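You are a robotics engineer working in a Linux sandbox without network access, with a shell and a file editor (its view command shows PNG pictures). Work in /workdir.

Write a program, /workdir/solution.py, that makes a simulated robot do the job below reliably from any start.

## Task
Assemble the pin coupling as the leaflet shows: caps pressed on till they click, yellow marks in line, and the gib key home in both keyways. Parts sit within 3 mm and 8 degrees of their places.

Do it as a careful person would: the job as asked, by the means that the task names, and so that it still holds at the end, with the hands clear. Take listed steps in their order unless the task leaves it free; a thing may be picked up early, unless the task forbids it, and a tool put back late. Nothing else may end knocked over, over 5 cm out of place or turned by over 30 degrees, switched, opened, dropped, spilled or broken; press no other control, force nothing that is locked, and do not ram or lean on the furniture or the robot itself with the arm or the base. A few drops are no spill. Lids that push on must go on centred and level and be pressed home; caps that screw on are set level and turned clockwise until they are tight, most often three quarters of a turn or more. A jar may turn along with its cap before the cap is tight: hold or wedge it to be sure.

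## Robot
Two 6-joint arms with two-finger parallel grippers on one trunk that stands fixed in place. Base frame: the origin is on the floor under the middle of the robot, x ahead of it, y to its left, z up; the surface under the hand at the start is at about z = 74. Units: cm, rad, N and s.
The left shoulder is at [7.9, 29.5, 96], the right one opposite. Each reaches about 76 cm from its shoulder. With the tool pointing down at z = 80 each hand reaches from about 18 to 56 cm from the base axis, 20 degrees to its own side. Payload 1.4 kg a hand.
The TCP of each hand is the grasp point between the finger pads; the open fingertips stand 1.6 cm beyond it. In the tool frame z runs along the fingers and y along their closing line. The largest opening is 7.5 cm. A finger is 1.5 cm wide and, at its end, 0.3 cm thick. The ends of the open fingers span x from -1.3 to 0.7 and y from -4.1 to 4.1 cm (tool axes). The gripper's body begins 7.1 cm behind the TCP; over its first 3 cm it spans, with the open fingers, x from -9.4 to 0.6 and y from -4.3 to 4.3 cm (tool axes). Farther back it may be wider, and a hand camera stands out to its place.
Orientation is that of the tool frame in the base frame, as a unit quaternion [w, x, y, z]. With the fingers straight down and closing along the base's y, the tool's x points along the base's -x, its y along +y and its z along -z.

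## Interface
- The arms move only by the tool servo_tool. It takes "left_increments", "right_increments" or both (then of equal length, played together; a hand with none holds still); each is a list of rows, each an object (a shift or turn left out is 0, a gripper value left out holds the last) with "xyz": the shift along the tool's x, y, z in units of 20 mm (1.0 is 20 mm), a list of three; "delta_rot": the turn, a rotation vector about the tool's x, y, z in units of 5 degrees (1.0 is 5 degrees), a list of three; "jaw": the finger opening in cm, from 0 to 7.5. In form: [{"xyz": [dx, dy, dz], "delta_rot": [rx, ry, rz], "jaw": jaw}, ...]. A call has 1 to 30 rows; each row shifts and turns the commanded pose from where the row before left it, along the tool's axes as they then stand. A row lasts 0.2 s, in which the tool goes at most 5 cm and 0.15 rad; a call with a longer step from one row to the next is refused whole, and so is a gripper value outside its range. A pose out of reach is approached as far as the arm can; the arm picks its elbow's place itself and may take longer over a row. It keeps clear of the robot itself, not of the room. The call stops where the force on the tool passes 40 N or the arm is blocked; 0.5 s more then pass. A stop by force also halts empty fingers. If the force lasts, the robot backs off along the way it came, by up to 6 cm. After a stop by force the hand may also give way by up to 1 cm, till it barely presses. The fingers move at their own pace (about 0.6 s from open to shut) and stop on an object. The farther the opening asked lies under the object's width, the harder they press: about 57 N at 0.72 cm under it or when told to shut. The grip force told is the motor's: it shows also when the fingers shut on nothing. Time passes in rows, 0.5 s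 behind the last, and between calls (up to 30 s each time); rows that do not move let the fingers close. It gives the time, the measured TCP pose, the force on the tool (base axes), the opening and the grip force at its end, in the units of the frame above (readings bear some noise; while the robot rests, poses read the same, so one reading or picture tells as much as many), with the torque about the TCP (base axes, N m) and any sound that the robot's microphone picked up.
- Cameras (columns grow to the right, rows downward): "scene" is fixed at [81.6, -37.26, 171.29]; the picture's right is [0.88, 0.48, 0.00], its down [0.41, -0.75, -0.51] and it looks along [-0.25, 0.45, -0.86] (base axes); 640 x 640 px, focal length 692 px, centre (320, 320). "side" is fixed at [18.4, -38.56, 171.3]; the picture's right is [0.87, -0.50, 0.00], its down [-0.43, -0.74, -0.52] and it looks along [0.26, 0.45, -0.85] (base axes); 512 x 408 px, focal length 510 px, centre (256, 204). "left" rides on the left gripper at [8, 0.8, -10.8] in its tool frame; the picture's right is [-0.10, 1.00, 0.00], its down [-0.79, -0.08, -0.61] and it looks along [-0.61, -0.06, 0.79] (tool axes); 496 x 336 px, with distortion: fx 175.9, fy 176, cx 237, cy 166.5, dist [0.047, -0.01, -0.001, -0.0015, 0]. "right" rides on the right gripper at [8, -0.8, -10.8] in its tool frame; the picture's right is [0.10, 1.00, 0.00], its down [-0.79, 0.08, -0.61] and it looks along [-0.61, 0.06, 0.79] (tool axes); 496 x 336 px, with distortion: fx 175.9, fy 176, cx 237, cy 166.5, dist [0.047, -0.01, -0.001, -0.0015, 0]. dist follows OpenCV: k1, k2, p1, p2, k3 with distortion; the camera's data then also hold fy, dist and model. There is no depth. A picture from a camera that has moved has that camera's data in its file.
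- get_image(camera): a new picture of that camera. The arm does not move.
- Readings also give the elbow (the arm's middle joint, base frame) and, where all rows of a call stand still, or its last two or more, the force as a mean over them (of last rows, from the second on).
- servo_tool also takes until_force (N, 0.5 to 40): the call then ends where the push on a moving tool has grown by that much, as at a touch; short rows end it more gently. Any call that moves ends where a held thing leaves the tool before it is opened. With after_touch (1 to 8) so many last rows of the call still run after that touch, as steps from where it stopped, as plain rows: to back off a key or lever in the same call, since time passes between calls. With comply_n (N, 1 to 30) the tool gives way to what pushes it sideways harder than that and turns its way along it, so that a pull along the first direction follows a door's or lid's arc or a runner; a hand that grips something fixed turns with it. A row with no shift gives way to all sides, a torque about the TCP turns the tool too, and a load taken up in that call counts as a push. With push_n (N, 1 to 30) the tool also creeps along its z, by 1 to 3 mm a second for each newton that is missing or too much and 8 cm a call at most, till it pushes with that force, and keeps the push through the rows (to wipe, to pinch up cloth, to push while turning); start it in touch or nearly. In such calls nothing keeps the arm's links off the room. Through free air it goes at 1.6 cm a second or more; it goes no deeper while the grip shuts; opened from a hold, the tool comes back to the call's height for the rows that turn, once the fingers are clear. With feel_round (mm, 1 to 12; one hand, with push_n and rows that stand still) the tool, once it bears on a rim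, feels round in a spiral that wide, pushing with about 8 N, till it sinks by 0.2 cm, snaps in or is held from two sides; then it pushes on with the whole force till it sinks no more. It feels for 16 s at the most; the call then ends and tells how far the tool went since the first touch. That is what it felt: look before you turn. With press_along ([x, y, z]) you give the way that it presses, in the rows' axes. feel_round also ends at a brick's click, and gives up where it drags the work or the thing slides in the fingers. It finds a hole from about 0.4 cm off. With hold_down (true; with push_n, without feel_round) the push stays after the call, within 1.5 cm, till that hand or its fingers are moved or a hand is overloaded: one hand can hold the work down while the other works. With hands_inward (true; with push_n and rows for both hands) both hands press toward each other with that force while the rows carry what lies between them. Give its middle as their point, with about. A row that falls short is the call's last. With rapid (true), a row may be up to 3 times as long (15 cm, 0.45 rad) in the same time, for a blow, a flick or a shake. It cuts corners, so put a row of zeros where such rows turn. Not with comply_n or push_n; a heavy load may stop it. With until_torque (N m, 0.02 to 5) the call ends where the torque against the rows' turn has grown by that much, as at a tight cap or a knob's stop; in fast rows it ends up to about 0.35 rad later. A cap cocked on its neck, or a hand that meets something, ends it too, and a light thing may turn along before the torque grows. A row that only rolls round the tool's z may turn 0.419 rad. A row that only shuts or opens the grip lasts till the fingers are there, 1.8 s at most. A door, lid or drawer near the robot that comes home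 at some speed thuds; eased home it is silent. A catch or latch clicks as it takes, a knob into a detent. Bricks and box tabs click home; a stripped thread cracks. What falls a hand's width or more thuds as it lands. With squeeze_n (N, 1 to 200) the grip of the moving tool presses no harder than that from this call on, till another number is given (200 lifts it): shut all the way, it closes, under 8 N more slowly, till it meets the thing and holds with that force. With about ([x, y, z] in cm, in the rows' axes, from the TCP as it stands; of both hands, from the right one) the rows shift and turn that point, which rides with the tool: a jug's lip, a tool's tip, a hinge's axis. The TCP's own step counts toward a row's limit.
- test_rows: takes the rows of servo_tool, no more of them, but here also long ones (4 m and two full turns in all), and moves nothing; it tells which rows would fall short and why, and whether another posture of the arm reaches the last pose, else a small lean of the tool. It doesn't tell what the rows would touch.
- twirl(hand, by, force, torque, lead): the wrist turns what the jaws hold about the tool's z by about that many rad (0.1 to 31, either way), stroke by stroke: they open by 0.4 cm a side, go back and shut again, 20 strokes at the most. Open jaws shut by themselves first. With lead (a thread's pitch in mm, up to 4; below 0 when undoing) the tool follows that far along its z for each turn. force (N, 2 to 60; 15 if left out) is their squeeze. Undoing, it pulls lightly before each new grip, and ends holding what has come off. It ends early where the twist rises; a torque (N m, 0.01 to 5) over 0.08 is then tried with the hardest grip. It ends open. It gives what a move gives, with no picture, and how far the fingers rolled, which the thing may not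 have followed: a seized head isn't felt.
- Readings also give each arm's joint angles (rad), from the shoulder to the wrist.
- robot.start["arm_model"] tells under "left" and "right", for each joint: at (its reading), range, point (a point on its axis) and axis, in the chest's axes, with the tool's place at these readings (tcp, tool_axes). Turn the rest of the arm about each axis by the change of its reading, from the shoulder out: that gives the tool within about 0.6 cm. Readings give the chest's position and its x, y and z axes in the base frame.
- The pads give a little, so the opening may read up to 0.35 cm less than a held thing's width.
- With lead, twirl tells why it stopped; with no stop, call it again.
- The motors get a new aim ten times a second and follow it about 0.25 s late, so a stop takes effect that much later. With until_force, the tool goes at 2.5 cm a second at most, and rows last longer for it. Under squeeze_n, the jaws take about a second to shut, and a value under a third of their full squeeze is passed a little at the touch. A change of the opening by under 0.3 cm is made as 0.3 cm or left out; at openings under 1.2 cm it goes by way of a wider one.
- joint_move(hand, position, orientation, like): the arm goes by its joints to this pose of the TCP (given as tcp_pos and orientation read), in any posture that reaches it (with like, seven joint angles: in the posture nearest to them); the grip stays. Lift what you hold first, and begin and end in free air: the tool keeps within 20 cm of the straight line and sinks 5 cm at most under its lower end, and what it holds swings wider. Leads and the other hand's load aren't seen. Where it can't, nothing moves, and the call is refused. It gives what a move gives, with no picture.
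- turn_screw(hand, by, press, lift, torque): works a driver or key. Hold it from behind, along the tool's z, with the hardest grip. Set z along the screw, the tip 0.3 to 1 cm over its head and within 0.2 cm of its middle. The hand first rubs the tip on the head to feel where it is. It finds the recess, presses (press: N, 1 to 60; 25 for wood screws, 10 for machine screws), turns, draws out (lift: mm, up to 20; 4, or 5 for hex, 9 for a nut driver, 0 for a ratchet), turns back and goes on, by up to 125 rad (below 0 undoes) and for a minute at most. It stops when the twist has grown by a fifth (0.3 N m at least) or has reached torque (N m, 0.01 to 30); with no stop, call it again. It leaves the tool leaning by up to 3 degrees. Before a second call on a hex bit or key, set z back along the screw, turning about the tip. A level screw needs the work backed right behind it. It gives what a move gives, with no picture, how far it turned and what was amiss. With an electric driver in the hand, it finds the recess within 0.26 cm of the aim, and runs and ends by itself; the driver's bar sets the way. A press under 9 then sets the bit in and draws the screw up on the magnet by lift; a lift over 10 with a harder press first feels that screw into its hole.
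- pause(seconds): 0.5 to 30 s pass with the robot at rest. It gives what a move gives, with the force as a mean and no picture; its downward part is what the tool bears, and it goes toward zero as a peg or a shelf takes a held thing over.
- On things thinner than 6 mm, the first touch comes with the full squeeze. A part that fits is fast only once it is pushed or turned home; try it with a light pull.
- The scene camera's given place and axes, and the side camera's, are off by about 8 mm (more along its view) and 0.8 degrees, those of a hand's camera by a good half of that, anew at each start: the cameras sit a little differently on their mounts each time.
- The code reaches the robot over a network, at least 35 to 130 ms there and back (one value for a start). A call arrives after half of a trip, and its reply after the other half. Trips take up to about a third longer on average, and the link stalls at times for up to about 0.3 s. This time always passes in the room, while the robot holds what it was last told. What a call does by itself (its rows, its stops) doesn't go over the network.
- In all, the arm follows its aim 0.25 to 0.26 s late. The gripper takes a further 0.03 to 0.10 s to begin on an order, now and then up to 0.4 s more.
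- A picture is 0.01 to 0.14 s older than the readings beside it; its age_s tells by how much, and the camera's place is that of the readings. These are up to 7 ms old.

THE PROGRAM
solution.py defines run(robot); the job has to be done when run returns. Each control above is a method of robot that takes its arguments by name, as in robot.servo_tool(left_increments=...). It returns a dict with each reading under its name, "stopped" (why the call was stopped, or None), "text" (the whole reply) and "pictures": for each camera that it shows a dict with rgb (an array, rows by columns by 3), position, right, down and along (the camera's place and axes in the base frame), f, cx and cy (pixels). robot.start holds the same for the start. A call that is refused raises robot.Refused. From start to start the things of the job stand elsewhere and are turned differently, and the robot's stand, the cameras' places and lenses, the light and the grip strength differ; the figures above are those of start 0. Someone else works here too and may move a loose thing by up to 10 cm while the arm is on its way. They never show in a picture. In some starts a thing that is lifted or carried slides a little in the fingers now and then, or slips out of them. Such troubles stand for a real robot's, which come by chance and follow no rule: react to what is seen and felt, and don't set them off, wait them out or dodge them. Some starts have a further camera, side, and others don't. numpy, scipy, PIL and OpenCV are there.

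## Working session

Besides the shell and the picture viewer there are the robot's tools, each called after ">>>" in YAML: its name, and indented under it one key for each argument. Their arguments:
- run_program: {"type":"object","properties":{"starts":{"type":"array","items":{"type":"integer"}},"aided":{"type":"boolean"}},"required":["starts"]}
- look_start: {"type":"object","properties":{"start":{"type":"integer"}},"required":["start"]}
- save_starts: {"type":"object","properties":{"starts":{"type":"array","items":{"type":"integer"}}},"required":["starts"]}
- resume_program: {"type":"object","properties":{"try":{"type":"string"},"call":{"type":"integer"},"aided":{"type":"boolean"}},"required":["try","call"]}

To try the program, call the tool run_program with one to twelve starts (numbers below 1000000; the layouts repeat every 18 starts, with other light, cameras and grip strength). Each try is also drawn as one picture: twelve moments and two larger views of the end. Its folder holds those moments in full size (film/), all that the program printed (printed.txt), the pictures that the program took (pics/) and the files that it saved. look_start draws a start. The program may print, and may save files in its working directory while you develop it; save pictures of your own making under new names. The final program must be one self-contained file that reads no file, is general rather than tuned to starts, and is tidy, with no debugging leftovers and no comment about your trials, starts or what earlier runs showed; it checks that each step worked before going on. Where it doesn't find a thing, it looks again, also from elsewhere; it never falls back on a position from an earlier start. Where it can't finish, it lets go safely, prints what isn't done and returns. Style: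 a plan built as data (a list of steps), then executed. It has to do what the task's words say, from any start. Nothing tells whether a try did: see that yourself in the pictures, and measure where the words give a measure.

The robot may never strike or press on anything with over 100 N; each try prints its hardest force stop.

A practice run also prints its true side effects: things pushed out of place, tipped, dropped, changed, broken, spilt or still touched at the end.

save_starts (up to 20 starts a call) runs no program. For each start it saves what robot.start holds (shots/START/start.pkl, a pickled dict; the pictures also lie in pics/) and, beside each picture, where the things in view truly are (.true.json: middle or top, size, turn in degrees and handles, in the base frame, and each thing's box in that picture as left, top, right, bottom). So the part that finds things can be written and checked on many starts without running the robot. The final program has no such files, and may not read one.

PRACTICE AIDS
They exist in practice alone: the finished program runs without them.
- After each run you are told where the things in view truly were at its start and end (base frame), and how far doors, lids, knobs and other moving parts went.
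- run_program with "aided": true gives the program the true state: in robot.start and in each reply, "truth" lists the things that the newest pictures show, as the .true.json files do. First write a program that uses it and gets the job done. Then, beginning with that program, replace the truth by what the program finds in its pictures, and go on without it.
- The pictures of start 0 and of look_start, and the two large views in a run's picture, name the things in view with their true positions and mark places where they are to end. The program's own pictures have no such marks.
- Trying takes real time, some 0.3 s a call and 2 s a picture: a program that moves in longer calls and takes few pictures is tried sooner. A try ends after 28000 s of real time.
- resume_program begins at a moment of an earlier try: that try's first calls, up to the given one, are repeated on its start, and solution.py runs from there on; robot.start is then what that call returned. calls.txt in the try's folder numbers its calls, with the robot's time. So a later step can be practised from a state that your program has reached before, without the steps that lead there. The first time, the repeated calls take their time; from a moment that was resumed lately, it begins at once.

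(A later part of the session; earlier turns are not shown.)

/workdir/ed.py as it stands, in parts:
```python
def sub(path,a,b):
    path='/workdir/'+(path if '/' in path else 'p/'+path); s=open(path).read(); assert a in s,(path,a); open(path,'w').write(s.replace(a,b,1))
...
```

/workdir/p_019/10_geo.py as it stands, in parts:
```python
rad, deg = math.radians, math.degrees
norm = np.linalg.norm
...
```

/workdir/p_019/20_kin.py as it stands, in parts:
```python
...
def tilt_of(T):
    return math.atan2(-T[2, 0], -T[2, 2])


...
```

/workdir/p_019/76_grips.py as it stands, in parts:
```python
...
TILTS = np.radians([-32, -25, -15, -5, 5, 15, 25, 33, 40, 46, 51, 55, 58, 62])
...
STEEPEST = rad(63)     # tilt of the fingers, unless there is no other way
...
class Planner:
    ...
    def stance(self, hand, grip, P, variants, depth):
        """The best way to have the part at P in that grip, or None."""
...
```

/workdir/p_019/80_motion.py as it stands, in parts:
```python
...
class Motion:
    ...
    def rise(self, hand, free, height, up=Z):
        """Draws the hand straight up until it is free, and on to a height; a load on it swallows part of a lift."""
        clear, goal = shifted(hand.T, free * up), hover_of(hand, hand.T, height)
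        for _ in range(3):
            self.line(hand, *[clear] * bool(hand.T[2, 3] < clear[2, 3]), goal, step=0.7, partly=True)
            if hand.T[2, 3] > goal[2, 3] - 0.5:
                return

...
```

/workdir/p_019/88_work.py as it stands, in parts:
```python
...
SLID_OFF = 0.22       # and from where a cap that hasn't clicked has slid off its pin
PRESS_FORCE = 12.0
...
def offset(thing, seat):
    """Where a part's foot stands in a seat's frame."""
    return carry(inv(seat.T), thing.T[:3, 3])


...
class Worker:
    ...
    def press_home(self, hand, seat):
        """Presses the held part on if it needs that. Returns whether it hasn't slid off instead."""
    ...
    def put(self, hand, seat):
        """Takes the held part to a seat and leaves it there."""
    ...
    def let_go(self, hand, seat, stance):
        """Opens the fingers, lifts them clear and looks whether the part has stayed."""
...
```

```bash
cd /workdir && diff p_017/88_work.py p/88_work.py; cat p/72_search.py
```

```text
6a7
> SLID_OFF = 0.22       # and from where a cap that hasn't clicked has slid off its pin
130c131
<         clicks, force = self.motion.clicks, max(seat.force, PRESS_FORCE)
---
>         """Presses the held part on if it needs that. Returns whether it hasn't slid off instead."""
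132,133c133,134
<             self.push(hand, seat, force + more)
<             if self.motion.clicks > clicks if seat.clicks else offset(hand.held, seat)[2] < HOME / 2:
---
>             self.push(hand, seat, max(seat.force, PRESS_FORCE) + more)
>             if self.motion.clicked if seat.clicks else offset(hand.held, seat)[2] < HOME / 2:
134a136,138
>             if seat.clicks and norm(offset(hand.held, seat)[:2]) > SLID_OFF:
>                 return False
>         return True
162,164c166,167
<                 if TILTS[0] - rad(4) < tilt_of(hand.T) < STEEPEST:
<                     self.press_home(hand, seat)
<                 return self.let_go(hand, seat, stance)
---
>                 if not TILTS[0] - rad(4) < tilt_of(hand.T) < STEEPEST or self.press_home(hand, seat):
>                     return self.let_go(hand, seat, stance)
265c268
<         """Grips a part that has caught in its seat anew and presses it on."""
---
>         """Grips a part that has caught in its seat anew, with the soft wrist right over it, and presses it on."""
267c270,271
<         stance = next((pick for pick in planner.picks(thing.T, thing.depth) if planner.put(pick.hand, pick.grip, seat)), None)
---
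>         picks = sorted(planner.picks(thing.T, thing.depth), key=lambda pick: pick.cost + 5 * overhang(pick.tool(thing.T)))
>         stance = next((pick for pick in picks if planner.put(pick.hand, pick.grip, seat)), None)
271,272c275,279
<         self.press_home(stance.hand, replace(seat, force=max(seat.force, PRESS_FORCE)))
<         self.let_go(stance.hand, seat, replace(stance, lift=max(stance.lift, seat.depth + 1.2)))
---
>         self.scene.shunned.append(self.attempt)
>         if self.press_home(stance.hand, replace(seat, force=max(seat.force, PRESS_FORCE))):
>             return self.let_go(stance.hand, seat, replace(stance, lift=max(stance.lift, seat.depth + 1.2)))
>         self.motion.rise(stance.hand, seat.depth + 0.4, seat.depth + 2)
>         self.put(stance.hand, seat)
281c288
<         clicks, presses, swings = self.motion.clicks, 0, [0.0, 0.5, -0.5]
---
>         self.motion.clicked, presses, swings = False, 0, [0.0, 0.5, -0.5]
292c299
<                     if norm(offset(thing, seat)) < HOME and (not seat.clicks or self.motion.clicks > clicks or presses > 1):
---
>                     if norm(offset(thing, seat)) < HOME and (not seat.clicks or self.motion.clicked or presses > 3):


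# ---------------------------------------------------------------- finding things

NOTHING = 0.0, None, None, None
SNUG = spread_of(0.1, 0.1, 0.1, 1, 1, 1)
LEAST_FILL = 0.2
CLOSE_WORTH = 1.5     # of closeness against merit, in telling one pose of a part from another
TURNS = np.radians(np.arange(0, 360, 4))
SPINS = [spun(rad(angle)) for angle in range(0, 360, 15)]
GRID = np.stack(np.meshgrid(np.arange(10, 110), np.arange(-90, 90), TABLE, indexing="ij"), -1)[:, :, 0]


def best_match(plan, inner, outer, yaws):
    """How well and where on a map of the GRID one box stands out from a larger one; each has a middle x and half sizes."""
    x, y = np.mgrid[-30:31, -30:31].astype(np.float32)
    found = []
    for yaw in np.radians(yaws):
        u, v = x * math.cos(yaw) + y * math.sin(yaw), y * math.cos(yaw) - x * math.sin(yaw)
        under, around = (ramp(length - abs(u - at), -0.5, 0.5) * ramp(width - abs(v), -0.5, 0.5) for at, length, width in (inner, outer))
        around -= under
        match = cv2.filter2D(plan, -1, under / under.sum() - around / around.sum(), borderType=cv2.BORDER_CONSTANT)
        found.append((match.max(), pose(GRID[np.unravel_index(match.argmax(), match.shape)], turn(yaw * Z))))
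    return max(found, key=first)


def resting(kind, middle, ground, *angles):
    """The pose of a thing on the ground with its middle over a point, at a roll, tilt and yaw in degrees."""
    R = Rotation.from_euler("zyz", angles, degrees=True).as_matrix()
    return pose(np.r_[(middle - R @ kind.shape.middle)[:2], ground - (kind.shape.corners @ R[2]).min()], R)


def is_upright(T):
    return T[2, 2] > math.cos(rad(28))


def lies_flat(kind, T):
    return min(abs(deg(angle_between(T[:3, 2], Z)) - abs(tilt)) for tilt in kind.rests) < 0.6


def rarity(kind, T):
    """The merit by which a pose has to be better than an upright one to be taken instead."""
    return 0.06 * (T[2, 2] < 0.99) + 0.1 * (not lies_flat(kind, T))


@dataclass(eq=False)
class Seat:
    """A place for a part: a pose in a parent frame."""
    parent: Frame
    local: np.ndarray
    rims: tuple = ()       # how high over its place the part is at each rim that it passes on its way in
    bite: float = 0.0      # and when it has caught, so that it may be pressed
    force: float = 0.0     # with which it has to be pressed home
    clicks: bool = False
    lean: float = 0.0      # by which the part has room to lean in it

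    @property
    def T(self):
        return self.parent.T @ self.local if self.parent else self.local

    @property
    def depth(self):
        return max(self.rims, default=0.0)

    def over(self, height):
        return self.T @ pose(height * Z) if self.rims else shifted(self.T, height * Z)

    def turned(self, angle):
        return replace(self, local=self.local @ spun(angle))

    def leant(self, share=1.0):
        """The place of a part that leans back by a share of its room. Leaning forward, the key is hard to grip."""
        pivot = pose(self.depth / 2 * Z)
        return replace(self, local=self.local @ pivot @ pose(R=turn(share * self.lean * X)) @ inv(pivot))

    def leanings(self):
        return [self.leant(share) for share in ((1, 0, -1) if self.lean else (0,))]

    def heights(self):
        """The places of a part that has stuck on its way in."""
        return [replace(self, local=self.local @ pose(height * Z), rims=(max(self.depth - height, 0.0),))
                for height in np.arange(0.4, self.depth + 0.1, 0.2)]


def sockets_for(scene, kind, but=None):
    """The free places in the racks where such a part can stand."""
    seats = [Seat(rack, pose((x, 0, z)), (depth,), depth - 0.3, lean=rad(leans[kind.name]))
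             for rack in scene.all(*RACKS) for x, z, depth, leans in rack.kind.sockets if kind.name in leans]
    return [seat for seat in seats if set(scene.near(carry(seat.T, kind.shape.middle), 1.5)) <= {but}]


def keyway_scores(view, shaft, blockers):
    """For each of the TURNS of a shaft that was fitted in a picture, how much of its keyway then shows."""
    T = view.shown(view.seen[shaft])
    T = T @ spun(-azimuth(T[:3, 0]))
    plain, scores = view.outline(PLAIN_SHAFT, T, blockers, 0.7), np.zeros(len(TURNS))
    top = plain.points[:, 2] > 6.1
    for i, angle in enumerate(TURNS if top.sum() >= 8 else ()):
        line = view.outline(KEYWAY, T @ spun(angle), blockers, 0.8)
        if len(line.uv):
            own = ((cdist(line.uv, plain.uv) > 1.5) | (abs(line.normals @ plain.normals.T) < 0.8)).all(1)
            scores[i] = 0.8 * (view.support(line) - 0.25) @ (own * np.where(line.points[:, 2] > 6.19, 1, 0.1))
        rim, gap = view.support(plain)[top], unit(plain.points[top, :2]) @ spun(angle)[:2, 1] > 0.955
        scores[i] += 0.7 * (rim.mean() - rim[gap]).sum()
    return scores


class Volume:
    """The space round a point over some ground: how surely pictures show a part's colour there, and the room that it has."""

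    def __init__(self, search, kind, point, ground):
        self.kind, self.point, self.ground, self.step = kind, point, ground, 0.07 * (1 + kind.shape.radius)
        self.corner = np.r_[point[:2] - 22 * self.step, ground - 0.3]
        grid = self.corner + self.step * np.moveaxis(np.mgrid[:45, :45, :24], 0, -1)
        self.votes = search.votes(kind, grid.reshape(-1, 45, 3)).reshape(grid.shape[:3])
        self.gaps = search.gaps(grid.reshape(-1, 3)).reshape(grid.shape[:3])
        self.points = np.vstack([kind.shape.skin, kind.shape.core[:len(kind.shape.skin)]]) - kind.shape.middle

    def fill(self, middles, turns, leaning=False):
        """How well the part fills what the pictures show, up to 1, for some places of its middle and turns."""
        at = np.moveaxis(middles[:, None] + self.points @ turns.transpose(0, 2, 1) - self.corner, -1, 0) / self.step
        gap = map_coordinates(self.gaps, at, order=1, cval=4).min(1)
        return map_coordinates(self.votes, at, order=1, cval=-1).mean(1) - np.maximum(-0.1 - gap, 0) - leaning * np.maximum(gap, 0)

    def placed(self, rows):
        """The middles and turns for rows of x, y, roll, tilt and yaw."""
        turns = Rotation.from_euler("zyz", rows[:, 2:], degrees=True).as_matrix()
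        return np.c_[rows[:, :2], self.ground + ((self.kind.shape.middle - self.kind.shape.corners) @ turns[:, 2].T).max(0)], turns

    def climb(self, start, spread, tries):
        """The row about a start that fills best."""
        rng, fine = np.random.default_rng(0), np.minimum(spread, (0.5, 0.5, 0, 12, 25))
        rows = start + rng.normal(size=(tries, 5)) * spread
        for share in (0.6, 0.35, 0.2, 0.1, 0):
            best = rows[np.argsort(-self.fill(*self.placed(rows), spread[3] > 0))[:12]]
            rows = np.vstack([best, np.repeat(best, 12, 0) + share * fine * rng.normal(size=(144, 5))])
        return best[0]

    def poses(self):
        """The best poses for each way to rest or to lean, with either end ahead."""
        kind, wide = self.kind, 0.4 * self.kind.shape.radius + 0.2
        for roll, tilt, leaning in product(kind.rolls, kind.rests, (0, 1) if self.gaps[11:-11, 11:-11, 3:].min() < 0.5 else (0,)):
            rows = [self.climb(np.r_[self.point[:2], roll, tilt, 0], (wide, wide, 0, 20 * leaning, 180 * bool(tilt % 180 or leaning)), 1200)]
            if tilt % 180 and not kind.two_way:
                other_end = np.r_[rows[0][:3], 180 - rows[0][3] if leaning else tilt, rows[0][4] + 180]
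                rows.append(self.climb(other_end, (0.4, 0.4, 0, 8 * leaning, 8), 200))
            for middle, R in zip(*self.placed(np.array(rows))):
                yield pose(middle - R @ kind.shape.middle, R)


class Search:
    """Finds what is missing from the scene in some pictures. A thing that is in question counts as missing."""

    def __init__(self, scene, views, in_question=None):
        self.scene, self.thing, self.masks = scene, in_question, {}
        self.views = [view for view in views if not view.amiss] or views

    @property
    def known(self):
        return [thing for thing in self.scene.things if thing is not self.thing]

    def blockers(self, view, kind, T):
        return self.scene.blockers(view, kind.shape, T, self.thing)

    def gaps(self, points):
        """How far each of some points is from the known things."""
        middle = points.mean(0)
        reach = norm(points - middle, axis=1).max() + 4
        return np.min([np.full(len(points), 4.0)] + [thing.kind.shape.distance(carry(inv(thing.T), points))
                      for thing in self.known if norm(thing.middle - middle) < thing.kind.shape.radius + reach], axis=0)

    def can_rest(self, kind, T):
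        """Whether such a thing at T is on the table, keeps out of the known things, and has one to lean on if it leans.
        What seems to lie along the leaflet's foot is that foot's edge."""
        core = carry(T, kind.shape.core)
        if not is_upright(T) and any(LEAFLET.shape.distance(carry(inv(sheet.T), core)).max() < 2 for sheet in self.scene.all(LEAFLET)):
            return False
        return self.scene.inland(core.mean(0)) > 1 and -0.3 < self.gaps(core).min() < (math.inf if lies_flat(kind, T) else 0.9)

    def cover(self, view, things, robot=False):
        """The mask of some things, and of the robot."""
        key = view, robot, self.scene.belief.stamp, *things
        if key not in self.masks:
            placed = [(thing.kind.shape, thing.T) for thing in things] + view.robot_shapes() * robot
            self.masks = dict(list(self.masks.items())[-60:] + [(key, view.paint(placed, 2) * np.int16(ONE))])
        return self.masks[key]

    def unexplained(self, view, uv):
        """How surely some pixels show something that isn't known yet."""
        return view.read(view.colours["any"], uv) * (1 - view.read(self.cover(view, self.scene.things, True), uv))

    def alike(self, view, kind):
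        """The mask of the known things on which a kind's colour shows."""
        return self.cover(view, [thing for thing in self.known if kind.colour in thing.kind.shows])

    def votes(self, kind, points):
        """How surely the nearest pictures show an unknown thing of a kind's colour at some rows of points, from -1 to 1."""
        middle, votes = points.mean((0, 1)), np.zeros(points.shape[:2])
        views = sorted((view for view in self.views if view.shows(view.pixels(middle))), key=lambda view: -view.scale(middle))[:6]
        for view in views:
            uv, reach = view.pixels(points), norm(points - middle, axis=2).max()
            vote = (2 * view.read(view.colours[kind.colour], uv) - 1) * (1 - view.read(self.alike(view, kind), uv)) * view.shows(uv)
            behind = view.read(self.cover(view, self.known, True), uv) * vote != 0
            vote[behind] *= view.sees(points[behind], [(shape, T) for shape, T in self.scene.placed(self.thing) + view.robot_shapes()
                                                       if shape.may_hide(T, view.eye, middle, reach)])
            votes += vote * view.scale(middle) / sum(view.scale(middle) for view in views)
        return votes

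    def spots(self, view, colour, covers, thinnest, thickest):
        """The middles of patches of a colour, beside some things, whose half widths lie in a range."""
        mask = (view.colours[colour] - self.cover(view, covers, True) > ONE / 2).astype(np.uint8)
        _, labels, stats, _ = cv2.connectedComponentsWithStats(1 - mask, connectivity=4)
        depth = cv2.distanceTransform(mask | (stats[labels, 4] < 300), cv2.DIST_L2, 5)
        depth = cv2.GaussianBlur(depth, (0, 0), 0.8)
        uv = np.argwhere((depth >= cv2.dilate(depth, np.ones((7, 7)))) & (depth > 1))[:, ::-1]
        found, around = [], np.linspace(0, 2 * math.pi, 24, endpoint=False)
        for u, v in sorted(uv, key=lambda at: -depth[at[1], at[0]]):
            p = view.on_plane((u, v), TABLE + 1)[0]
            half = depth[v, u] / view.scale(p)
            rim = (u, v) + (2 * depth[v, u] + 3) * np.c_[np.cos(around), np.sin(around)]
            if (self.scene.inland(p) > 0 and thinnest < half < thickest
                    and view.read(view.colours[colour], rim).min() < 0.3
                    and all(math.hypot(u - a, v - b) > 2.5 * depth[b, a] for a, b in found)):
                found.append((u, v))
< truncated lines 274-298 >
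...), np.zeros(5)])).max() - 1)
        for z, up, holed in kind.ends:
            face = np.vstack([0.55 * unit(disc(1.5, 1)[[0, 1, 2, 3, 5, 6, 7, 8]]), disc(0.25, 0.125)]) @ np.eye(2, 3) + z * Z
            wide = up * unit(carry(inv(shown), view.eye) - z * Z)[2] * view.scale(T[:3, 3])
            if wide > 2 and view.sees(carry(T, face), blockers).all():
                ring, middle = np.split(view.read(view.tones, view.pixels(carry(shown, face)))[:, 0], [8])
                merit -= 0.55 * ramp(wide, 2, 4.5) * abs(ramp(1 - middle.min() / np.median(ring), 0.18, 0.42) - holed)
        return merit, line.share * len(core) / len(shape.core) * min(view.scale(T[:3, 3]) / 6, 2) ** 2

    def joint_merit(self, kind, T):
        """The mean merit of a pose in all pictures."""
        merits = []
        for view in self.views:
            line = view.outline(kind.shape, T, self.blockers(view, kind, T), 2.5)
            at = view.sweep(T, line, spread_of(0.12, 0.12, 0.12, 0, 0, 0))[0] if len(line.uv) >= 8 else None
            merits.append((0.0, 0.0) if at is None else self.merit(view, kind, at))
        merits, weights = np.array(merits).T
        return merits @ weights / (weights.sum() + 0.03)

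    def fitted(self, kind, T, spread, source=None):
        """The mean merit and closeness of a thing fitted near T in each picture, and its pose in the best picture with
        that picture. If T was found in one of them, the other cameras may be off from that one."""
        found = [(0.03, 0.0, 0.0, T, None)]
        for view in self.views:
            apart = 2 * spread_in(inv(T) @ source.frame.T, source.frame.doubt(view.frame)) if source else 0
            fit = view.fit(kind.shape, T, spread + apart, self.blockers(view, kind, T))
            if fit:
                merit, weight = self.merit(view, kind, fit.T, fit)
                found.append((weight, merit, view.closeness(fit.line), fit.T, view))
        weights, merits, closeness = np.array([entry[:3] for entry in found]).T
        return merits @ weights / weights.sum(), closeness @ weights / weights.sum(), *found[np.argmax(weights * merits)][3:]

    def guesses(self, view, kind, uv, tilt, roll=0):
        """The poses of such a thing, resting at a tilt and roll, whose edges suit a spot best."""
        ranked, height = [], carry(resting(kind, np.zeros(3), 0, roll, tilt, 0), kind.shape.middle)[2]
        for ground in self.scene.grounds(view, uv, height) if kind.holds else [TABLE]:
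            for yaw in range(0, 360, 10 if kind.mark else 20) if tilt % 180 or kind.mark else [0]:
                T = resting(kind, view.on_plane(uv, ground + height)[0], ground, roll, tilt, yaw)
                line = view.outline(kind.shape, T, self.blockers(view, kind, T), 3.0)
                if len(line.uv) >= 6:
                    T, score = view.sweep(T, line, level_spread(T, 0.25 * kind.shape.radius + 0.2, 0))
                    ranked.append((score * line.share ** 0.3, T))
        fits = [view.fit(kind.shape, T, level_spread(T, 0.4, 6), self.blockers(view, kind, T))
                for _, T in sorted(ranked, key=first)[-8 if kind.mark else -3:]]
        rated = [(self.merit(view, kind, fit.T, fit)[0], fit.T) for fit in fits if fit and self.can_rest(kind, fit.T)]
        return [T for merit, T in rated if merit > max([DOUBTFUL_MERIT] + [other - 0.2 for other, _ in rated])]

    def standing(self, view, kind, uv):
        """The upright pose for a spot that all pictures bear out best: their merit, the kind, the pose and the picture."""
        return max([(self.fitted(kind, T, SNUG, view)[0], kind, T, view) for T in self.guesses(view, kind, uv, 0)],
                   key=first, default=NOTHING)

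    def anyhow(self, view, kind, uv, rivals):
        """A list of the same for a part that may also lie or lean, with some rival poses and their pictures."""
        rays = {ground: np.array([view.on_plane(uv + disc(2, 2), ground + height) for height in (0.2, 0.5, 0.9, 1.4)])
                for ground in self.scene.grounds(view, uv, 0.6)}
        volumes = [Volume(self, kind, ray.mean((0, 1)), ground) for ground, ray in rays.items() if np.max(self.votes(kind, ray)) > LEAST_FILL]

        def fill(T):
            return max(volume.fill(carry(T, [kind.shape.middle]), T[None, :3, :3])[0] for volume in volumes)

        poses = [T for volume in volumes for T in volume.poses() if self.can_rest(kind, T) and fill(T) > LEAST_FILL]
        if not poses:
            return []
        fullest = max(poses, key=fill)
        middle, sources = carry(fullest, kind.shape.middle), sorted(self.views, key=lambda other: -self.merit(other, kind, fullest)[1])[:3]
        poses = [(T, sources[0]) for T in poses] + [(T, source) for source, tilt, roll in product(sources, kind.rests, kind.rolls) if tilt
                                                    for T in self.guesses(source, kind, source.pixels(middle), tilt, roll)]
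        poses = rivals + [entry for entry in poses if fill(entry[0]) > fill(fullest) - 0.2]
        merits, closeness = np.array([self.fitted(kind, T, SNUG, source)[:2] for T, source in poses]).T
        merits += CLOSE_WORTH * closeness + [min(fill(T) - fill(fullest), 0) - rarity(kind, T) for T, _ in poses]
        return [(merit - CLOSE_WORTH * closeness[merits.argmax()], kind, *entry) for merit, entry in zip(merits, poses)]

    def centred(self, kind, point):
        """The middle of what shows a kind's colour round a point."""
        offsets = disc(2.4, 0.2) @ np.eye(2, 3)
        weights = (np.maximum(self.votes(kind, point + offsets[None])[0], 0) + 1e-3) * np.exp(-(offsets ** 2).sum(1) / 3)
        return point + weights @ offsets / weights.sum()

    def explain(self, view, uv, kinds):
        """Adds the thing that accounts best for a spot, if one does, and returns it. Unless that is sure, more is tried."""
        uprights = [kind for kind in kinds if 0 in kind.rests]
        best = merit, kind, T, _ = max([NOTHING] + [self.standing(view, kind, uv) for kind in uprights], key=first)
        if DOUBTFUL_MERIT < merit < SURE_MERIT:
            for other in sorted((other for other in self.views if other is not view), key=lambda other: self.merit(other, kind, T)[1])[-2:]:
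                best = max([best] + [self.standing(other, each, other.pixels(carry(T, kind.shape.middle))) for each in uprights], key=first)
        unsure = best[0] < SURE_MERIT or best[1] is CENTRING or self.scene.upset
        found = [entry for kind in kinds if unsure and not kind.mark for entry in self.anyhow(view, kind, uv, [best[2:]] * (kind is best[1]))]
        merit, kind, T, view = max(found + [best] * all(entry[1] is not best[1] for entry in found), key=first)
        denied = kind and any(norm(carry(T, kind.shape.middle) - point) < 1.5 for point in self.scene.empty)
        if kind and merit > (FAIR_MERIT if denied else LEAST_MERIT if is_upright(T) else DOUBTFUL_MERIT):
            thing = self.admit(kind, T, level_spread(T, 1.5, 6, *(() if lies_flat(kind, T) else (7, 0.25))), merit, view)
            thing.checked = not self.scene.upset and all(entry[2][2, 2] > 0.99 for entry in found if entry[0] > merit - 0.2)
            return thing
        return None

    def admit(self, kind, T, spread, merit, source=None):
        """Adds a thing. One that lies is held to where it was found, since its highlights would draw a loose fit aside."""
        thing = self.scene.add(kind, T, spread)
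        thing.merit = merit
        if not is_upright(T):
            found = level_spread(T, 1 / source.scale(thing.middle), 3, 2, 0.12)
            self.scene.belief.absorb(thing.rates_from(source.frame), np.linalg.inv(found), np.zeros(6))
        for view in sorted(self.views, key=lambda other: other is not source):
            self.scene.sight(view, thing, level_spread(T, 0.1, 6) if view is source else None)
        return thing

    def find(self, kinds, thinnest, thickest, colour="any"):
        """Looks for some kinds of things on the table or, by their colour, also on other things."""
        for view in self.views if self.scene.lacks(kinds) else ():
            def covers():
                return [thing for thing in self.scene.things if colour in ("any", *thing.kind.shows)]

            for uv, half in list(self.spots(view, colour, covers(), thinnest, thickest)):
                if self.scene.lacks(kinds) and view.read(self.cover(view, covers(), True), uv + disc(4, 1)).mean() < 0.8:
                    patch = uv + disc(math.ceil(half * view.scale(view.on_plane(uv, TABLE)[0])), 1)
                    self.explain(view, uv, [kind for kind in kinds if view.read(view.colours[kind.colour], patch).mean() > 0.25])

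    def find_table(self):
        """Finds the table's ends, and the leaflet as the place of its size where no picture shows the table."""
        bare = np.zeros(GRID.shape[:2], np.float32)
        for view in self.views:
            uv = view.pixels(GRID)
            bare = np.maximum(bare, view.shows(uv) * (1 - view.read(view.colours["any"], uv)))
        top = cv2.morphologyEx(np.uint8(bare > 0.8), cv2.MORPH_OPEN, np.ones((3, 3))) > 0
        wide = GRID[0, top.sum(0) > 12, 1]
        self.scene.ends, self.scene.bare = (wide.min() + 1, wide.max() - 1), GRID[bare > 0.8]
        self.scene.edge = cv2.convexHull(np.float32(GRID[top][:, :2]))
        match, T = best_match(-bare, (6, 6, 21.2), (4.5, 7.5, 24), range(-99, 100, 3))
        if match > 0.5:
            self.admit(LEAFLET, T, level_spread(T, 1.5, 2), SURE_MERIT)

    def wood_map(self):
        """For each point of the GRID, how surely the pictures show unknown wood just over it, from -1 to 1."""
        votes, weights = 0.0, 1.0
        for view in self.views:
            uv = view.pixels(GRID + 1.1 * Z)
            free = view.shows(uv) * (1 - view.read(self.cover(view, self.scene.things, True), uv))
            weight = free * (view.f[0] / norm(GRID - view.eye, axis=-1)) ** 2
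            votes, weights = votes + weight * (2 * view.read(view.colours["tan"], uv) - 1), weights + weight
        return (votes / weights).astype(np.float32)

    def find_racks(self):
        """Finds where the missing racks stand, and then which is which."""
        kinds, places = self.scene.lacks(RACKS), []
        for rack in self.scene.all(*kinds):
            self.scene.forget(rack)
        plan = self.wood_map()
        for _ in kinds:
            match, T = best_match(plan, (0, 9.5, 2.4), (0, 12.5, 4.0), range(0, 180, 3))
            plan[(abs(carry(inv(T), GRID)[..., :2]) < (10.5, 3.2)).all(-1)] = 0
            places += [T] * bool(match > 0.6)
        fits = [{kind: max((self.fitted(kind, T @ V, level_spread(T, 0.6, 3)) for V in (pose(), spun(math.pi))), key=first) for kind in kinds}
                for T in places]
        order = max(permutations(kinds, len(places)), key=lambda order: sum(fit[kind][0] for fit, kind in zip(fits, order)))
        for fit, kind in zip(fits, order):
            merit, _, T, view = fit[kind]
            if merit > GOOD_MERIT:
                rack = self.admit(kind, T, level_spread(T, 0.6, 2), merit, view)
                if kind is KEY_RACK and self.hollowness(rack, kind.sockets[0][0]) > self.hollowness(rack, -kind.sockets[0][0]):
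                    rack.rebase(spun(math.pi))

    def hollowness(self, rack, x):
        """How much darker than its surroundings a wide hole would be at a place along a rack."""
        ring, shades = np.array([spin[:3, 0] for spin in SPINS]), []
        points = np.vstack([0.8 * ring, 1.45 * ring]) + (x, 0, rack.kind.shape.corners[:, 2].max())
        for view in self.views:
            if rack in view.seen and view.sees(carry(rack.T, points), self.scene.blockers(view, rack.kind.shape, rack.T, rack)).all():
                inside, around = np.split(view.read(view.tones, view.pixels(carry(view.shown(view.seen[rack]), points)))[:, 0], 2)
                shades.append(1 - np.median(inside) / np.median(around))
        return np.median(shades) if shades else 0.25

    def best_of(self, kind, places):
        return max([(self.joint_merit(kind, place.T), place) for place in places], key=first, default=(0.0, None))

    def find_at(self, kind, choices):
        """Looks for parts of a kind, for one in each of some lists of places."""
        for merit, place in sorted((self.best_of(kind, places) for places in choices), key=first, reverse=True):
            spread = (0.25, 12, 2 + deg(place.lean) / 6, 0.03) if kind is KEY else (0.25, 3, 0.15, 0.03)
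            if merit > DOUBTFUL_MERIT and self.scene.lacks([kind]):
                merit, _, T, view = self.fitted(kind, place.T, level_spread(place.T, *spread))
                if merit > GOOD_MERIT:
                    thing = self.admit(kind, T, level_spread(T, *spread), merit, view)
                    thing.depth, thing.checked = place.depth, True
                    if place.parent.kind in RACKS and not kind.keyed:
                        thing.reset(place.local, level_spread(place.T, 0.06, *spread[1:]), place.parent)

    def find_in_racks(self, kind):
        sockets = [socket for socket in sockets_for(self.scene, kind) if not socket.lean or self.joint_merit(kind, socket.T) > 0.35]
        turns = TURNS[::4] if kind.keyed else [0]
        self.find_at(kind, [[place for angle in turns for place in socket.turned(angle).leanings()] for socket in sockets])

    def worth(self):
        """The mean merit in the pictures of the thing in question, and how much that counts."""
        thing = self.thing
        merits, weights = np.array([self.merit(view, thing.kind, thing.T, view.seen.get(thing)) for view in self.views]).T
        return merits @ weights / (weights.sum() + 1e-6), weights.sum()

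    def review(self, things):
        """Forgets those of some things that the pictures show not to be there."""
        for thing in things:
            merit, weight = Search(self.scene, self.views, thing).worth()
            if weight > 0.3 and merit < POOR_MERIT:
                self.scene.forget(thing)
            elif weight > 0.3:
                thing.merit = merit

    def find_all(self):
        self.review([thing for thing in self.scene.things if thing.state == "loose" or thing.kind in RACKS])
        for kind, seat in self.scene.begun:
            if self.scene.lacks([kind]) and not set(self.scene.near(carry(seat.T, kind.shape.middle), 2.5)) & set(self.scene.all(kind)):
                self.find_at(kind, [[seat] + seat.heights()])
        self.find([BASE, UPPER], 2, 9)
        if not self.scene.all(LEAFLET):
            self.find_table()
        self.find_racks()
        for kind in self.scene.lacks(PARTS):
            self.find_in_racks(kind)
        self.find([SHAFT, CENTRING, PIN, BUFFER, CAP, *self.scene.lacks([WASHER, KEY])], 0.2, 2)
        for kind in PARTS[1:]:
            self.find([kind], 0.25, 2, kind.colour)
        self.review([thing for thing in self.scene.things if thing.state == "loose" and not thing.is_sure])
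        self.scene.weed()
```

```bash
cd /workdir && cat p/84_lookout.py p/70_scene.py p/90_plan.py
```

```text
# ---------------------------------------------------------------- looking round

SURVEY = ((0, 0), (10, 18), (8, 40), (-8, 40), (-10, 20), (-24, 18))     # from the lower half, to each hand's own side
WIDE = ((50, 27), (42, 30), (60, 25), (35, 34), (70, 24))     # a camera's dip in degrees and its distance
CLOSE = ((50, 16), (40, 18), (60, 17), (45, 21), (72, 18), (60, 23), (32, 24))
CAMERA_DIP = rad(52.4)     # of a hand's camera with the fingers straight down
SURE_RATE = 0.55
LEAST_EXPOSURE = 0.4     # of a part in a picture that is to tell whether it is there


def way_of(bearing, dip):
    return np.array([math.cos(bearing) * math.cos(dip), math.sin(bearing) * math.cos(dip), -math.sin(dip)])


def looking_at(hand, point, bearing, dip, distance, over, aside):
    """The tool's pose whose camera sees a point along a bearing and dip, that far off the line to the fingers."""
    R = attitude(bearing + aside, CAMERA_DIP + over - dip)
    return pose(point - distance * way_of(bearing, dip) - R @ hand.camera.local[:3, 3], R)


def viewpoint(room, hand, point, bearing, ways):
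    """A free pose from which a hand's camera sees a point along a bearing, or None."""
    for aside, (dip, distance) in product(np.radians([0, 30, -30]), ways):
        T = looking_at(hand, point, bearing, rad(dip), distance, rad(20), aside)
        if hand.leeway_at(angles_of(hand.side, T)) > 0.08 and room.hand_gap(T, 7.5) > 2:
            return T
    return None


class Lookout:
    """Takes the cameras to where they see what is needed."""

    def __init__(self, scene, motion):
        self.scene, self.motion = scene, motion
        self.fixed = [name for name in scene.cameras if name not in scene.hands]

    def first_look(self):
        pictures = self.scene.robot.start["pictures"]
        views = [self.scene.picture(name, pictures[name]) for name in self.fixed + list(self.scene.hands) if name in pictures]
        Search(self.scene, views).find([BASE, UPPER], 2, 9)

    def go(self, hand, T):
        """Takes an empty hand to a viewpoint. Returns whether it got there."""
        if T is None or hand.held:
            return False
        try:
            self.motion.travel(hand, T, jaw=7.5)
        except Trouble:
            return False
        return True

    @contextmanager
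    def album(self):
        """A list for pictures that are kept for a while."""
        kept = []
        try:
            yield kept
        finally:
            for view in kept:
                self.scene.belief.drop(view.frame)

    def search(self, stops, swing=0.0):
        """Looks at some points, each with a hand, and brings the scene up to date."""
        scene = self.scene
        with self.album() as kept:
            kept += [scene.look(name, keep=True) for name in scene.hands if scene.lost]
            scene.lost.clear()
            for hand, point in stops:
                if self.go(hand, viewpoint(Room(scene), hand, point, azimuth(point - root_of(hand.side)) + swing, WIDE)):
                    kept.append(scene.look(hand.name, *scene.near(point, 15), keep=True))
            self.motion.park_both()
            Search(scene, [scene.look(name, *scene.things) for name in self.fixed] + kept).find_all()

    def survey(self, swing=0.0):
        x, y = self.scene.all(BASE)[0].T[:2, 3] if self.scene.all(BASE) else (50, 0)
        self.search([(hand, np.array([x + dx, y + dy * hand.side, TABLE + 2]))
                     for hand in self.scene.hands.values() for dx, dy in SURVEY], swing)

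    def seek_lost(self):
        if self.scene.lost:
            self.search(list(product(self.scene.hands.values(), self.scene.lost)))

    def confirm(self, hand, thing, doubt=0.0):
        """Looks at a part that a hand has come to, and at what stands round it; all may be off by some doubt."""
        scene = self.scene
        near = [other for other in scene.near(thing.middle, 9) if other.state == "loose"]
        for other in near + scene.racks_under(thing):
            if not other.parent:
                other.loosen(level_spread(other.T, doubt, (20 if other.kind is KEY else 4) * doubt, 0, 0.1 * doubt))
        view = scene.look(hand.name, thing, *near)
        rate = view.seen[thing].rate if thing in view.seen else 0.0
        shows = thing.kind.shape.exposure(thing.T, view.eye, scene.placed(thing)) > LEAST_EXPOSURE
        if shows and rate < SURE_RATE and ((not rate and is_upright(thing.T)) or Search(scene, [view], thing).worth()[0] < GOOD_MERIT):
            scene.lose(thing)
            raise Trouble(f"the {thing.kind.name} isn't where it was")
        return view

    def circle(self, thing, point, *bearings):
        """Brings a camera close to a point of a part again and again, along bearings as new as can be. Yields its hand."""
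        room, others, taken, places = Room(self.scene), self.scene.placed(thing), list(bearings), []
        for bearing in np.radians(np.arange(0, 360, 30)):
            ways = sorted(CLOSE, key=lambda way: -round(4 * thing.kind.shape.exposure(thing.T, point - way[1] * way_of(bearing, rad(way[0])), others)))
            poses = [(hand, viewpoint(room, hand, point, bearing, ways)) for hand in self.scene.hands.values()]
            places += [(hand, bearing, T, thing.kind.shape.exposure(thing.T, (T @ hand.camera.local)[:3, 3], others))
                       for hand, T in poses if T is not None]

        def worth(place):
            hand, bearing, T, exposure = place
            return exposure * (0.2 + min([1.8] + [abs(wrap(bearing - other)) for other in taken])) - 0.01 * norm((T - hand.T)[:3, 3])

        while places:
            places.sort(key=worth)
            hand, bearing, T, _ = places.pop()
            if self.go(hand, T):
                taken.append(bearing)
                yield hand

    def inspect(self, thing):
        """Looks closely at a part from three sides and finds anew what it is and how it rests, if it is there."""
        scene, point, found = self.scene, thing.middle, thing
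        with self.album() as kept:
            kept += [scene.look(hand.name, keep=True) for hand in islice(self.circle(thing, point), 3)]
            if kept:
                scene.forget(thing)
                kinds = [kind for kind in scene.lacks(PARTS) if kind.colour in thing.kind.shows]
                search = Search(scene, kept)
                found = search.explain(search.views[0], search.views[0].pixels(search.centred(thing.kind, point)), kinds)
        if found:
            found.checked = True
        else:
            scene.empty.append(point)
        scene.weed()

    def check(self, kind):
        """Inspects the parts of a kind of which it isn't sure how they rest, the likeliest first."""
        while True:
            things = [thing for thing in self.scene.all(kind) if thing.state == "loose" and not thing.checked]
            if not things:
                return
            self.inspect(max(things, key=lambda thing: thing.merit))

    def find_keyway(self, shaft):
        """Looks at a standing shaft from several sides until its keyway shows clearly."""
        scores = np.zeros(len(TURNS))
        for hand in islice(self.circle(shaft, carry(shaft.T, (0, 0, 5.5))), 5):
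            view = self.confirm(hand, shaft, 0.5)
            scores += keyway_scores(view, shaft, self.scene.blockers(view, SHAFT.shape, shaft.T, shaft))
            if scores.max() > scores[abs(wrap(TURNS - TURNS[scores.argmax()])) > rad(25)].max() + 6:
                break
        off = wrap(TURNS[scores.argmax()] - azimuth(shaft.T[:3, 0]))
        if not shaft.turn_known or abs(off) > rad(12):
            shaft.rebase(spun(off))
            shaft.loosen(spread_of(0, 0, 0, 0, 0, 5))
        shaft.turn_known = True

    def watch(self, hand, tool, then):
        """Brings the other hand's camera to where it sees the held part from another side, with the tool at a pose."""
        other, room, part = self.motion.other(hand), Room(self.scene), hand.held
        P, balls = tool @ part.local, balls_at(hand, hand.T, tool, then)
        point = carry(P, part.kind.shape.middle)
        ray = unit(point - (tool @ hand.camera.local)[:3, 3])
        blockers = [(hand.shape, tool), (arm_shape(hand.side, angles_of(hand.side, tool)), pose())] + self.scene.placed(part)

        def worth(eye):
            return part.kind.shape.exposure(P, eye, blockers) * (1.05 - (unit(point - eye) @ ray) ** 2)

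        ways = [(worth(point - 22 * way_of(bearing, dip)), bearing, dip)
                for bearing in np.radians(np.arange(0, 360, 15)) for dip in np.radians([20, 32, 45, 60])]
        options = sorted([(score / distance, bearing, dip, distance) for score, bearing, dip in ways
                          for distance in (17, 20, 24, 29, 35)], reverse=True)
        eye, (right, down, along) = other.camera.T[:3, 3], carry(inv(other.camera.T), point)
        blockers.append((other.shape, other.T))
        present = (abs(right) < along and -0.7 * along < down < 0.2 * along) * worth(eye) / norm(point - eye)
        for score, bearing, dip, distance in options:
            if 0.7 * score <= present:
                return
            for over, aside in np.radians([(12, 35), (12, -35), (24, 0), (24, 25), (24, -25), (0, 42), (0, -42)]):
                T = looking_at(other, point, bearing, dip, distance, over, aside)
                if (other.leeway_at(angles_of(other.side, T)) > 0.08 and balls_gap(balls_at(other, T), balls) > ARM_GAP + 1
                        and fingertips(T) > SAFE_HEIGHT - 1 and room.hand_gap(T, other.width) > TRAVEL_GAP):
                    way = find_way(room, other, hand, T, other.width)
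                    if way:
                        self.motion.play(other, way)
                        return
                    break


# ---------------------------------------------------------------- the scene

FAIR_RATE, GOOD_RATE, FINGER_RATE, MOST_SURPRISE = 0.23, 0.35, 0.6, 30
POOR_MERIT, DOUBTFUL_MERIT, LEAST_MERIT, GOOD_MERIT = 0.6, 0.75, 0.9, 1.0
CLEAR_MERIT, FAIR_MERIT, SURE_MERIT = 1.15, 1.25, 1.7


class Scene:
    """The things and the hands, kept up to date from pictures."""

    def __init__(self, robot):
        self.robot, self.belief, self.things, self.table_colours = robot, Belief(), [], {}
        self.ends = (-56.0, 56.0)     # how far the table is known to go to the right and to the left
        self.edge = np.float32([(15, -70), (90, -70), (90, 70), (15, 70)])
        self.bare = np.zeros((0, 3))  # points at which the table's top was seen
        self.lost = []                # and near which parts went missing
        self.upset = False            # whether any has so far
        self.empty = []               # points at which a close look showed no part
        self.shunned = []             # hands and tool poses with which the present step went wrong
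        self.begun = []               # kinds and seats: where that step may have left a part
        self.hands = {name: Hand(self.belief, name, robot.start) for name in SIDES}
        self.cameras = {name: hand.camera for name, hand in self.hands.items()}
        for name, picture in robot.start["pictures"].items():
            if name not in self.cameras:
                axes = Rotation.from_matrix(np.c_[picture["right"], picture["down"], picture["along"]])
                self.cameras[name] = Frame(self.belief, pose(picture["position"], axes.as_matrix()),
                                           spread_of(0.7, 0.7, 1.3, 0.7, 0.7, 0.7))

    def read(self, reply):
        for hand in self.hands.values():
            hand.read(reply)

    def all(self, *kinds):
        return [thing for thing in self.things if thing.kind in kinds]

    def doubts(self, thing):
        """How many reasons there are not to count on a thing."""
        troubles = sum(norm(T[:3, 3] - thing.middle) < 3 for _, T in self.shunned) * (thing.state == "loose")
        return 0 if thing.state in ("held", "seated") else troubles + (not thing.is_sure)

    def lacks(self, kinds):
        return [kind for kind in kinds if sum(not self.doubts(thing) for thing in self.all(kind)) < kind.count]

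    def add(self, kind, local, spread, parent=None):
        self.things.append(Thing(self.belief, kind, local, spread, parent))
        return self.things[-1]

    def on(self, thing):
        return [other for other in self.things if other.parent is thing]

    def forget(self, thing):
        for other in self.on(thing):
            other.attach(None)
        self.things.remove(thing)
        self.belief.drop(thing)

    def weed(self):
        """Forgets what is in doubt of the kinds of which enough are known."""
        for thing in [thing for thing in self.things if thing.state == "loose" and not thing.is_sure and not self.lacks([thing.kind])]:
            self.forget(thing)

    def racks_under(self, thing):
        return [rack for rack in self.all(*RACKS) if rack.kind.shape.distance(carry(inv(rack.T), [thing.T[:3, 3]]))[0] < 0.5]

    def lose(self, thing):
        """Forgets a part that isn't where it was, with the rack that it stood in and all that is on that."""
        racks = set(self.racks_under(thing))
        self.lost.append(np.r_[thing.middle[:2], TABLE + 1])
        self.upset = True
        for other in [other for other in self.things if other is thing or racks & set(self.racks_under(other))]:
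            self.forget(other)

    def failures(self, hand, T):
        """How often the present step has gone wrong with a hand about a pose."""
        return sum(math.exp(-norm((T - there)[:3, 3] / 4) ** 2 - norm((T - there)[:3, :3] / 0.5) ** 2)
                   for who, there in self.shunned if who is hand)

    def inland(self, point):
        """How far a point is within the table's edge."""
        return cv2.pointPolygonTest(self.edge, point[:2].tolist(), True)

    def ground_at(self, point):
        """The height of the large things' top at a point."""
        heights = [TABLE]
        for thing in self.all(UPPER, *FIXTURES):
            over = carry(inv(thing.T), [[*point[:2], TABLE + 50]])
            for solid in thing.kind.shape.solids:
                near, far = solid.span(over, -Z[None], 0)
                heights += [TABLE + 50 - near[0]] * bool(far[0] > near[0])
        return max(heights)

    def grounds(self, view, uv, height):
        """The heights of the surfaces on which a thing may stand whose middle, that high over them, shows there."""
        levels = TABLE + np.array([0, PLATE_TOP, 1.17, 1.4, 2.0, FLANGE_TOP, FLANGE_TOP + 2.4])
        return [z for z in levels if any(abs(self.ground_at(p) - z) < 0.11 for p in view.on_plane(uv + disc(3, 3), z + height))]

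    def placed(self, but=None):
        return [(thing.kind.shape, thing.T) for thing in self.things if thing is not but]

    def picture(self, camera, picture=None, keep=False):
        """Takes a picture. One to keep gets a frame of its own, which stays when the hand moves on."""
        frame = self.cameras[camera]
        view = View(picture or self.robot.get_image(camera=camera)["pictures"][camera], frame.copy() if keep else frame)
        shapes = [(hand.shape, hand.T) for hand in self.hands.values()]
        shapes += [(arm_shape(hand.side, hand.true_q), pose()) for name, hand in self.hands.items() if name != camera]
        view.robot = [(shape, inv(view.frame.T) @ T) for shape, T in shapes]
        view.balance(view.paint(shapes + self.placed(), 4), self.table_colours.setdefault(camera, []))
        return view

    def blockers(self, view, shape, T, but=None):
        return view.before(shape, T, self.placed(but) + view.robot_shapes())

    def sight(self, view, thing, spread=None):
        """Fits a thing in a picture, within its doubt or a smaller spread, and learns from the fit if it is sound."""
        shape, A = thing.kind.shape, thing.rates_from(view.frame)
        fit = view.fit(shape, thing.T, A @ self.belief.P @ A.T if spread is None else spread, self.blockers(view, shape, thing.T, thing))
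        if fit and fit.rate > (GOOD_RATE if fit.loose else FAIR_RATE) and fit.surprise < MOST_SURPRISE:
            self.belief.absorb(A, fit.H, fit.g)
            view.seen[thing] = fit
        return view.seen.get(thing)

    def sight_fingers(self, view, hand):
        """Learns where a hand's camera sits from its fingers, which at first may be well nearer or farther than told."""
        A = hand.rates_from(view.frame)
        starts = [shifted(hand.T, far * view.frame.T[:3, 2]) for far in ([0] if hand.finger_looks else np.arange(-2.4, 2, 0.6))]
        fits = [(view.fit(hand.shape, T, A @ self.belief.P @ A.T, []), T) for T in starts]
        rate, fit, T = max([(fit.rate, fit, T) for fit, T in fits if fit], key=first, default=(0, None, None))
        if rate > FINGER_RATE:
            self.belief.absorb(A, fit.H, fit.g + fit.H @ twist_of(inv(hand.T) @ T))
            hand.finger_looks += 1

    def mind_slide(self, view, hand):
        """Lets the held part slide up or down in the fingers if the hand's picture fits that clearly better."""
        thing, shape, slide = hand.held, hand.held.kind.shape, level_spread(hand.held.T, 0.05, 0.5, 0.5, 0.4)
        blockers, spread = self.blockers(view, shape, thing.T, thing), thing.doubt(view.frame)
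        stayed, slid = (view.fit(shape, thing.T, spread + more, blockers) for more in (0, slide))
        if stayed and slid and slid.rate > max(GOOD_RATE, stayed.rate + 0.15):
            thing.loosen(slide)
            hand.allow_slip(0.05, 1, 0.1)
            return True
        return False

    def near(self, point, reach):
        return [thing for thing in self.things if thing.kind.holds and norm(thing.middle - point) < reach]

    def learn(self, view, hand, wanted):
        if hand and not hand.held and hand.width > 1.2 and hand.finger_looks < 16:
            self.sight_fingers(view, hand)
        if hand and hand.held:
            self.mind_slide(view, hand)
        for thing in dict.fromkeys(self.all(BASE) + self.all(UPPER, *FIXTURES) + list(wanted)):
            if view.shows(view.pixels(carry(thing.T, thing.kind.shape.corners))).any():
                self.sight(view, thing)
        view.amiss = not view.seen and any(view.outline(BASE.shape, base.T, self.blockers(view, BASE.shape, base.T, base), 3.0).share > 0.25
                                           for base in self.all(BASE))

    def look(self, camera, *wanted, keep=False, again=True):
        """Takes a picture and learns from the large things in it and from the wanted ones."""
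        view = self.picture(camera, keep=keep)
        self.learn(view, self.hands.get(camera), wanted)
        if not (view.amiss and again):
            return view
        if keep:
            self.belief.drop(view.frame)
        self.read(self.robot.pause(seconds=2.0))
        return self.look(camera, *wanted, keep=keep, again=False)


# ---------------------------------------------------------------- the plan

@dataclass
class Step:
    name: str
    kind: Kind
    on: str          # the step whose part carries it
    at: tuple        # its place in that part's frame
    rims: tuple      # the rest is as in Seat
    bite: float
    force: float = 0.0
    clicks: bool = False


PINS = list(enumerate(sorted(PIN_PLACES), 1))
PLAN = [
    Step("centring piece", CENTRING, "lower half", (0, 0, FLANGE_TOP - 0.6), (0.6,), 0.35),
    *[Step(f"pin {i}", PIN, "lower half", (*at, FLANGE_TOP - 1.3), (1.3,), 1.0) for i, at in PINS],
    *[Step(f"washer {i}", WASHER, f"pin {i}", (0, 0, 1.8), (2.7,), 1.7) for i, _ in PINS],
    *[Step(f"buffer {i}", BUFFER, f"pin {i}", (0, 0, 2.2), (2.3,), 1.9, 20) for i, _ in PINS],
    *[Step(f"cap {i}", CAP, f"pin {i}", (0, 0, 3.9), (0.6,), 0.45, 25, clicks=True) for i, _ in PINS],
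    Step("upper half", UPPER, "lower half", (0, 0, FLANGE_TOP + 1.0), (2.75, 1.5), 1.2),
    Step("shaft", SHAFT, "upper half", (0, 0, 0.6), (2.8,), 2.4),
    Step("gib key", KEY, "upper half", (0, 1.02, HUB_TOP - 2.5), (5.9, 2.5), 2.1, 20),
]


def find_base(worker):
    worker.lookout.first_look()
    for swing in (0.0, 0.5, -0.5):
        worker.lookout.survey(swing)
        if worker.scene.all(BASE):
            return worker.scene.all(BASE)[0]
    raise GiveUp("the lower half can't be found")


def carry_out(worker, step, done):
    seat = Seat(done[step.on], pose(step.at), step.rims, step.bite, step.force, step.clicks)
    done[step.name] = worker.fit_part(step.kind, seat)


def run(robot):
    worker, done = Worker(robot), {}
    try:
        done["lower half"] = find_base(worker)
        for step in PLAN:
            carry_out(worker, step, done)
    except GiveUp as reason:
        print(reason)
    finally:
        worker.stand_down()
        left = [step.name for step in PLAN if step.name not in done]
        print("Not done: " + ", ".join(left) if left else "The coupling is assembled.")
```

```bash
cd /workdir && cat ed.py && cat > e38.py <<'EOF'
from ed import *
f = "88_work.py"
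sub(f, '''SLID_OFF = 0.22       # and from where a cap that hasn't clicked has slid off its pin\n''', '')
sub(f, '''        """Presses the held part on if it needs that. Returns whether it hasn't slid off instead."""\n''', '''        """Presses the held part on if it needs that."""\n''')
sub(f, '''                break
            if seat.clicks and norm(offset(hand.held, seat)[:2]) > SLID_OFF:
                return False
        return True
''', '''                break
''')
sub(f, '''                if not TILTS[0] - rad(4) < tilt_of(hand.T) < STEEPEST or self.press_home(hand, seat):
                    return self.let_go(hand, seat, stance)
''', '''                if TILTS[0] - rad(4) < tilt_of(hand.T) < STEEPEST:
                    self.press_home(hand, seat)
                return self.let_go(hand, seat, stance)
''')
sub(f, '''        if self.press_home(stance.hand, replace(seat, force=max(seat.force, PRESS_FORCE))):
            return self.let_go(stance.hand, seat, replace(stance, lift=max(stance.lift, seat.depth + 1.2)))
        self.motion.rise(stance.hand, seat.depth + 0.4, seat.depth + 2)
        self.put(stance.hand, seat)
''', '''        self.press_home(stance.hand, replace(seat, force=max(seat.force, PRESS_FORCE)))
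        self.let_go(stance.hand, seat, replace(stance, lift=max(stance.lift, seat.depth + 1.2)))
''')
EOF
python3 e38.py; cat t117.py; sed -n 268,302p p/72_search.py
```

```text
def sub(path,a,b):
    path='/workdir/'+(path if '/' in path else 'p/'+path); s=open(path).read(); assert a in s,(path,a); open(path,'w').write(s.replace(a,b,1))
def between(path,a,b,new):
    path='/workdir/'+(path if '/' in path else 'p/'+path); s=open(path).read(); i=s.index(a); j=s.index(b,i) if b else len(s); open(path,'w').write(s[:i]+new+s[j:])
"cap: last look before the first press, and what came of it"
import re,glob,sys
for run in sorted(glob.glob('runs/'+sys.argv[1]+'_*')):
    try: L=open(run+'/log.txt').read().split('\n')
    except: continue
    cap=False
    for i,l in enumerate(L):
        if 'PUT' in l: cap='PUT cap' in l and 'pin' in l
        if cap and 'insert ->' in l:
            o=[x for x in L[i-4:i] if 'obs off' in x][-1]; v=[float(x) for x in re.search(r'off \[(.*?)\]',o).group(1).split()]
            nxt=[x for x in L[i+1:i+6] if 'push_n' in x]
            print(run[4:],l.split()[0],'True' in l.split('->')[1][:6],'h %.1f lat %.1f'%(v[2],(v[0]**2+v[1]**2)**.5),'feel' if 'feel_round' in ''.join(L[i-4:i]) else '',[('snap' in x or 'click' in x) for x in nxt] if 'True' in l.split('->')[1][:6] else '')
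    def fitted(self, kind, T, spread, source=None):
        """The mean merit and closeness of a thing fitted near T in each picture, and its pose in the best picture with
        that picture. If T was found in one of them, the other cameras may be off from that one."""
        found = [(0.03, 0.0, 0.0, T, None)]
        for view in self.views:
            apart = 2 * spread_in(inv(T) @ source.frame.T, source.frame.doubt(view.frame)) if source else 0
            fit = view.fit(kind.shape, T, spread + apart, self.blockers(view, kind, T))
            if fit:
                merit, weight = self.merit(view, kind, fit.T, fit)
                found.append((weight, merit, view.closeness(fit.line), fit.T, view))
        weights, merits, closeness = np.array([entry[:3] for entry in found]).T
        return merits @ weights / weights.sum(), closeness @ weights / weights.sum(), *found[np.argmax(weights * merits)][3:]

    def guesses(self, view, kind, uv, tilt, roll=0):
        """The poses of such a thing, resting at a tilt and roll, whose edges suit a spot best."""
        ranked, height = [], carry(resting(kind, np.zeros(3), 0, roll, tilt, 0), kind.shape.middle)[2]
        for ground in self.scene.grounds(view, uv, height) if kind.holds else [TABLE]:
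            for yaw in range(0, 360, 10 if kind.mark else 20) if tilt % 180 or kind.mark else [0]:
                T = resting(kind, view.on_plane(uv, ground + height)[0], ground, roll, tilt, yaw)
                line = view.outline(kind.shape, T, self.blockers(view, kind, T), 3.0)
                if len(line.uv) >= 6:
                    T, score = view.sweep(T, line, level_spread(T, 0.25 * kind.shape.radius + 0.2, 0))
                    ranked.append((score * line.share ** 0.3, T))
        fits = [view.fit(kind.shape, T, level_spread(T, 0.4, 6), self.blockers(view, kind, T))
                for _, T in sorted(ranked, key=first)[-8 if kind.mark else -3:]]
        rated = [(self.merit(view, kind, fit.T, fit)[0], fit.T) for fit in fits if fit and self.can_rest(kind, fit.T)]
        return [T for merit, T in rated if merit > max([DOUBTFUL_MERIT] + [other - 0.2 for other, _ in rated])]

    def standing(self, view, kind, uv):
        """The upright pose for a spot that all pictures bear out best: their merit, the kind, the pose and the picture."""
        return max([(self.fitted(kind, T, SNUG, view)[0], kind, T, view) for T in self.guesses(view, kind, uv, 0)],
                   key=first, default=NOTHING)

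    def anyhow(self, view, kind, uv, rivals):
        """A list of the same for a part that may also lie or lean, with some rival poses and their pictures."""
```

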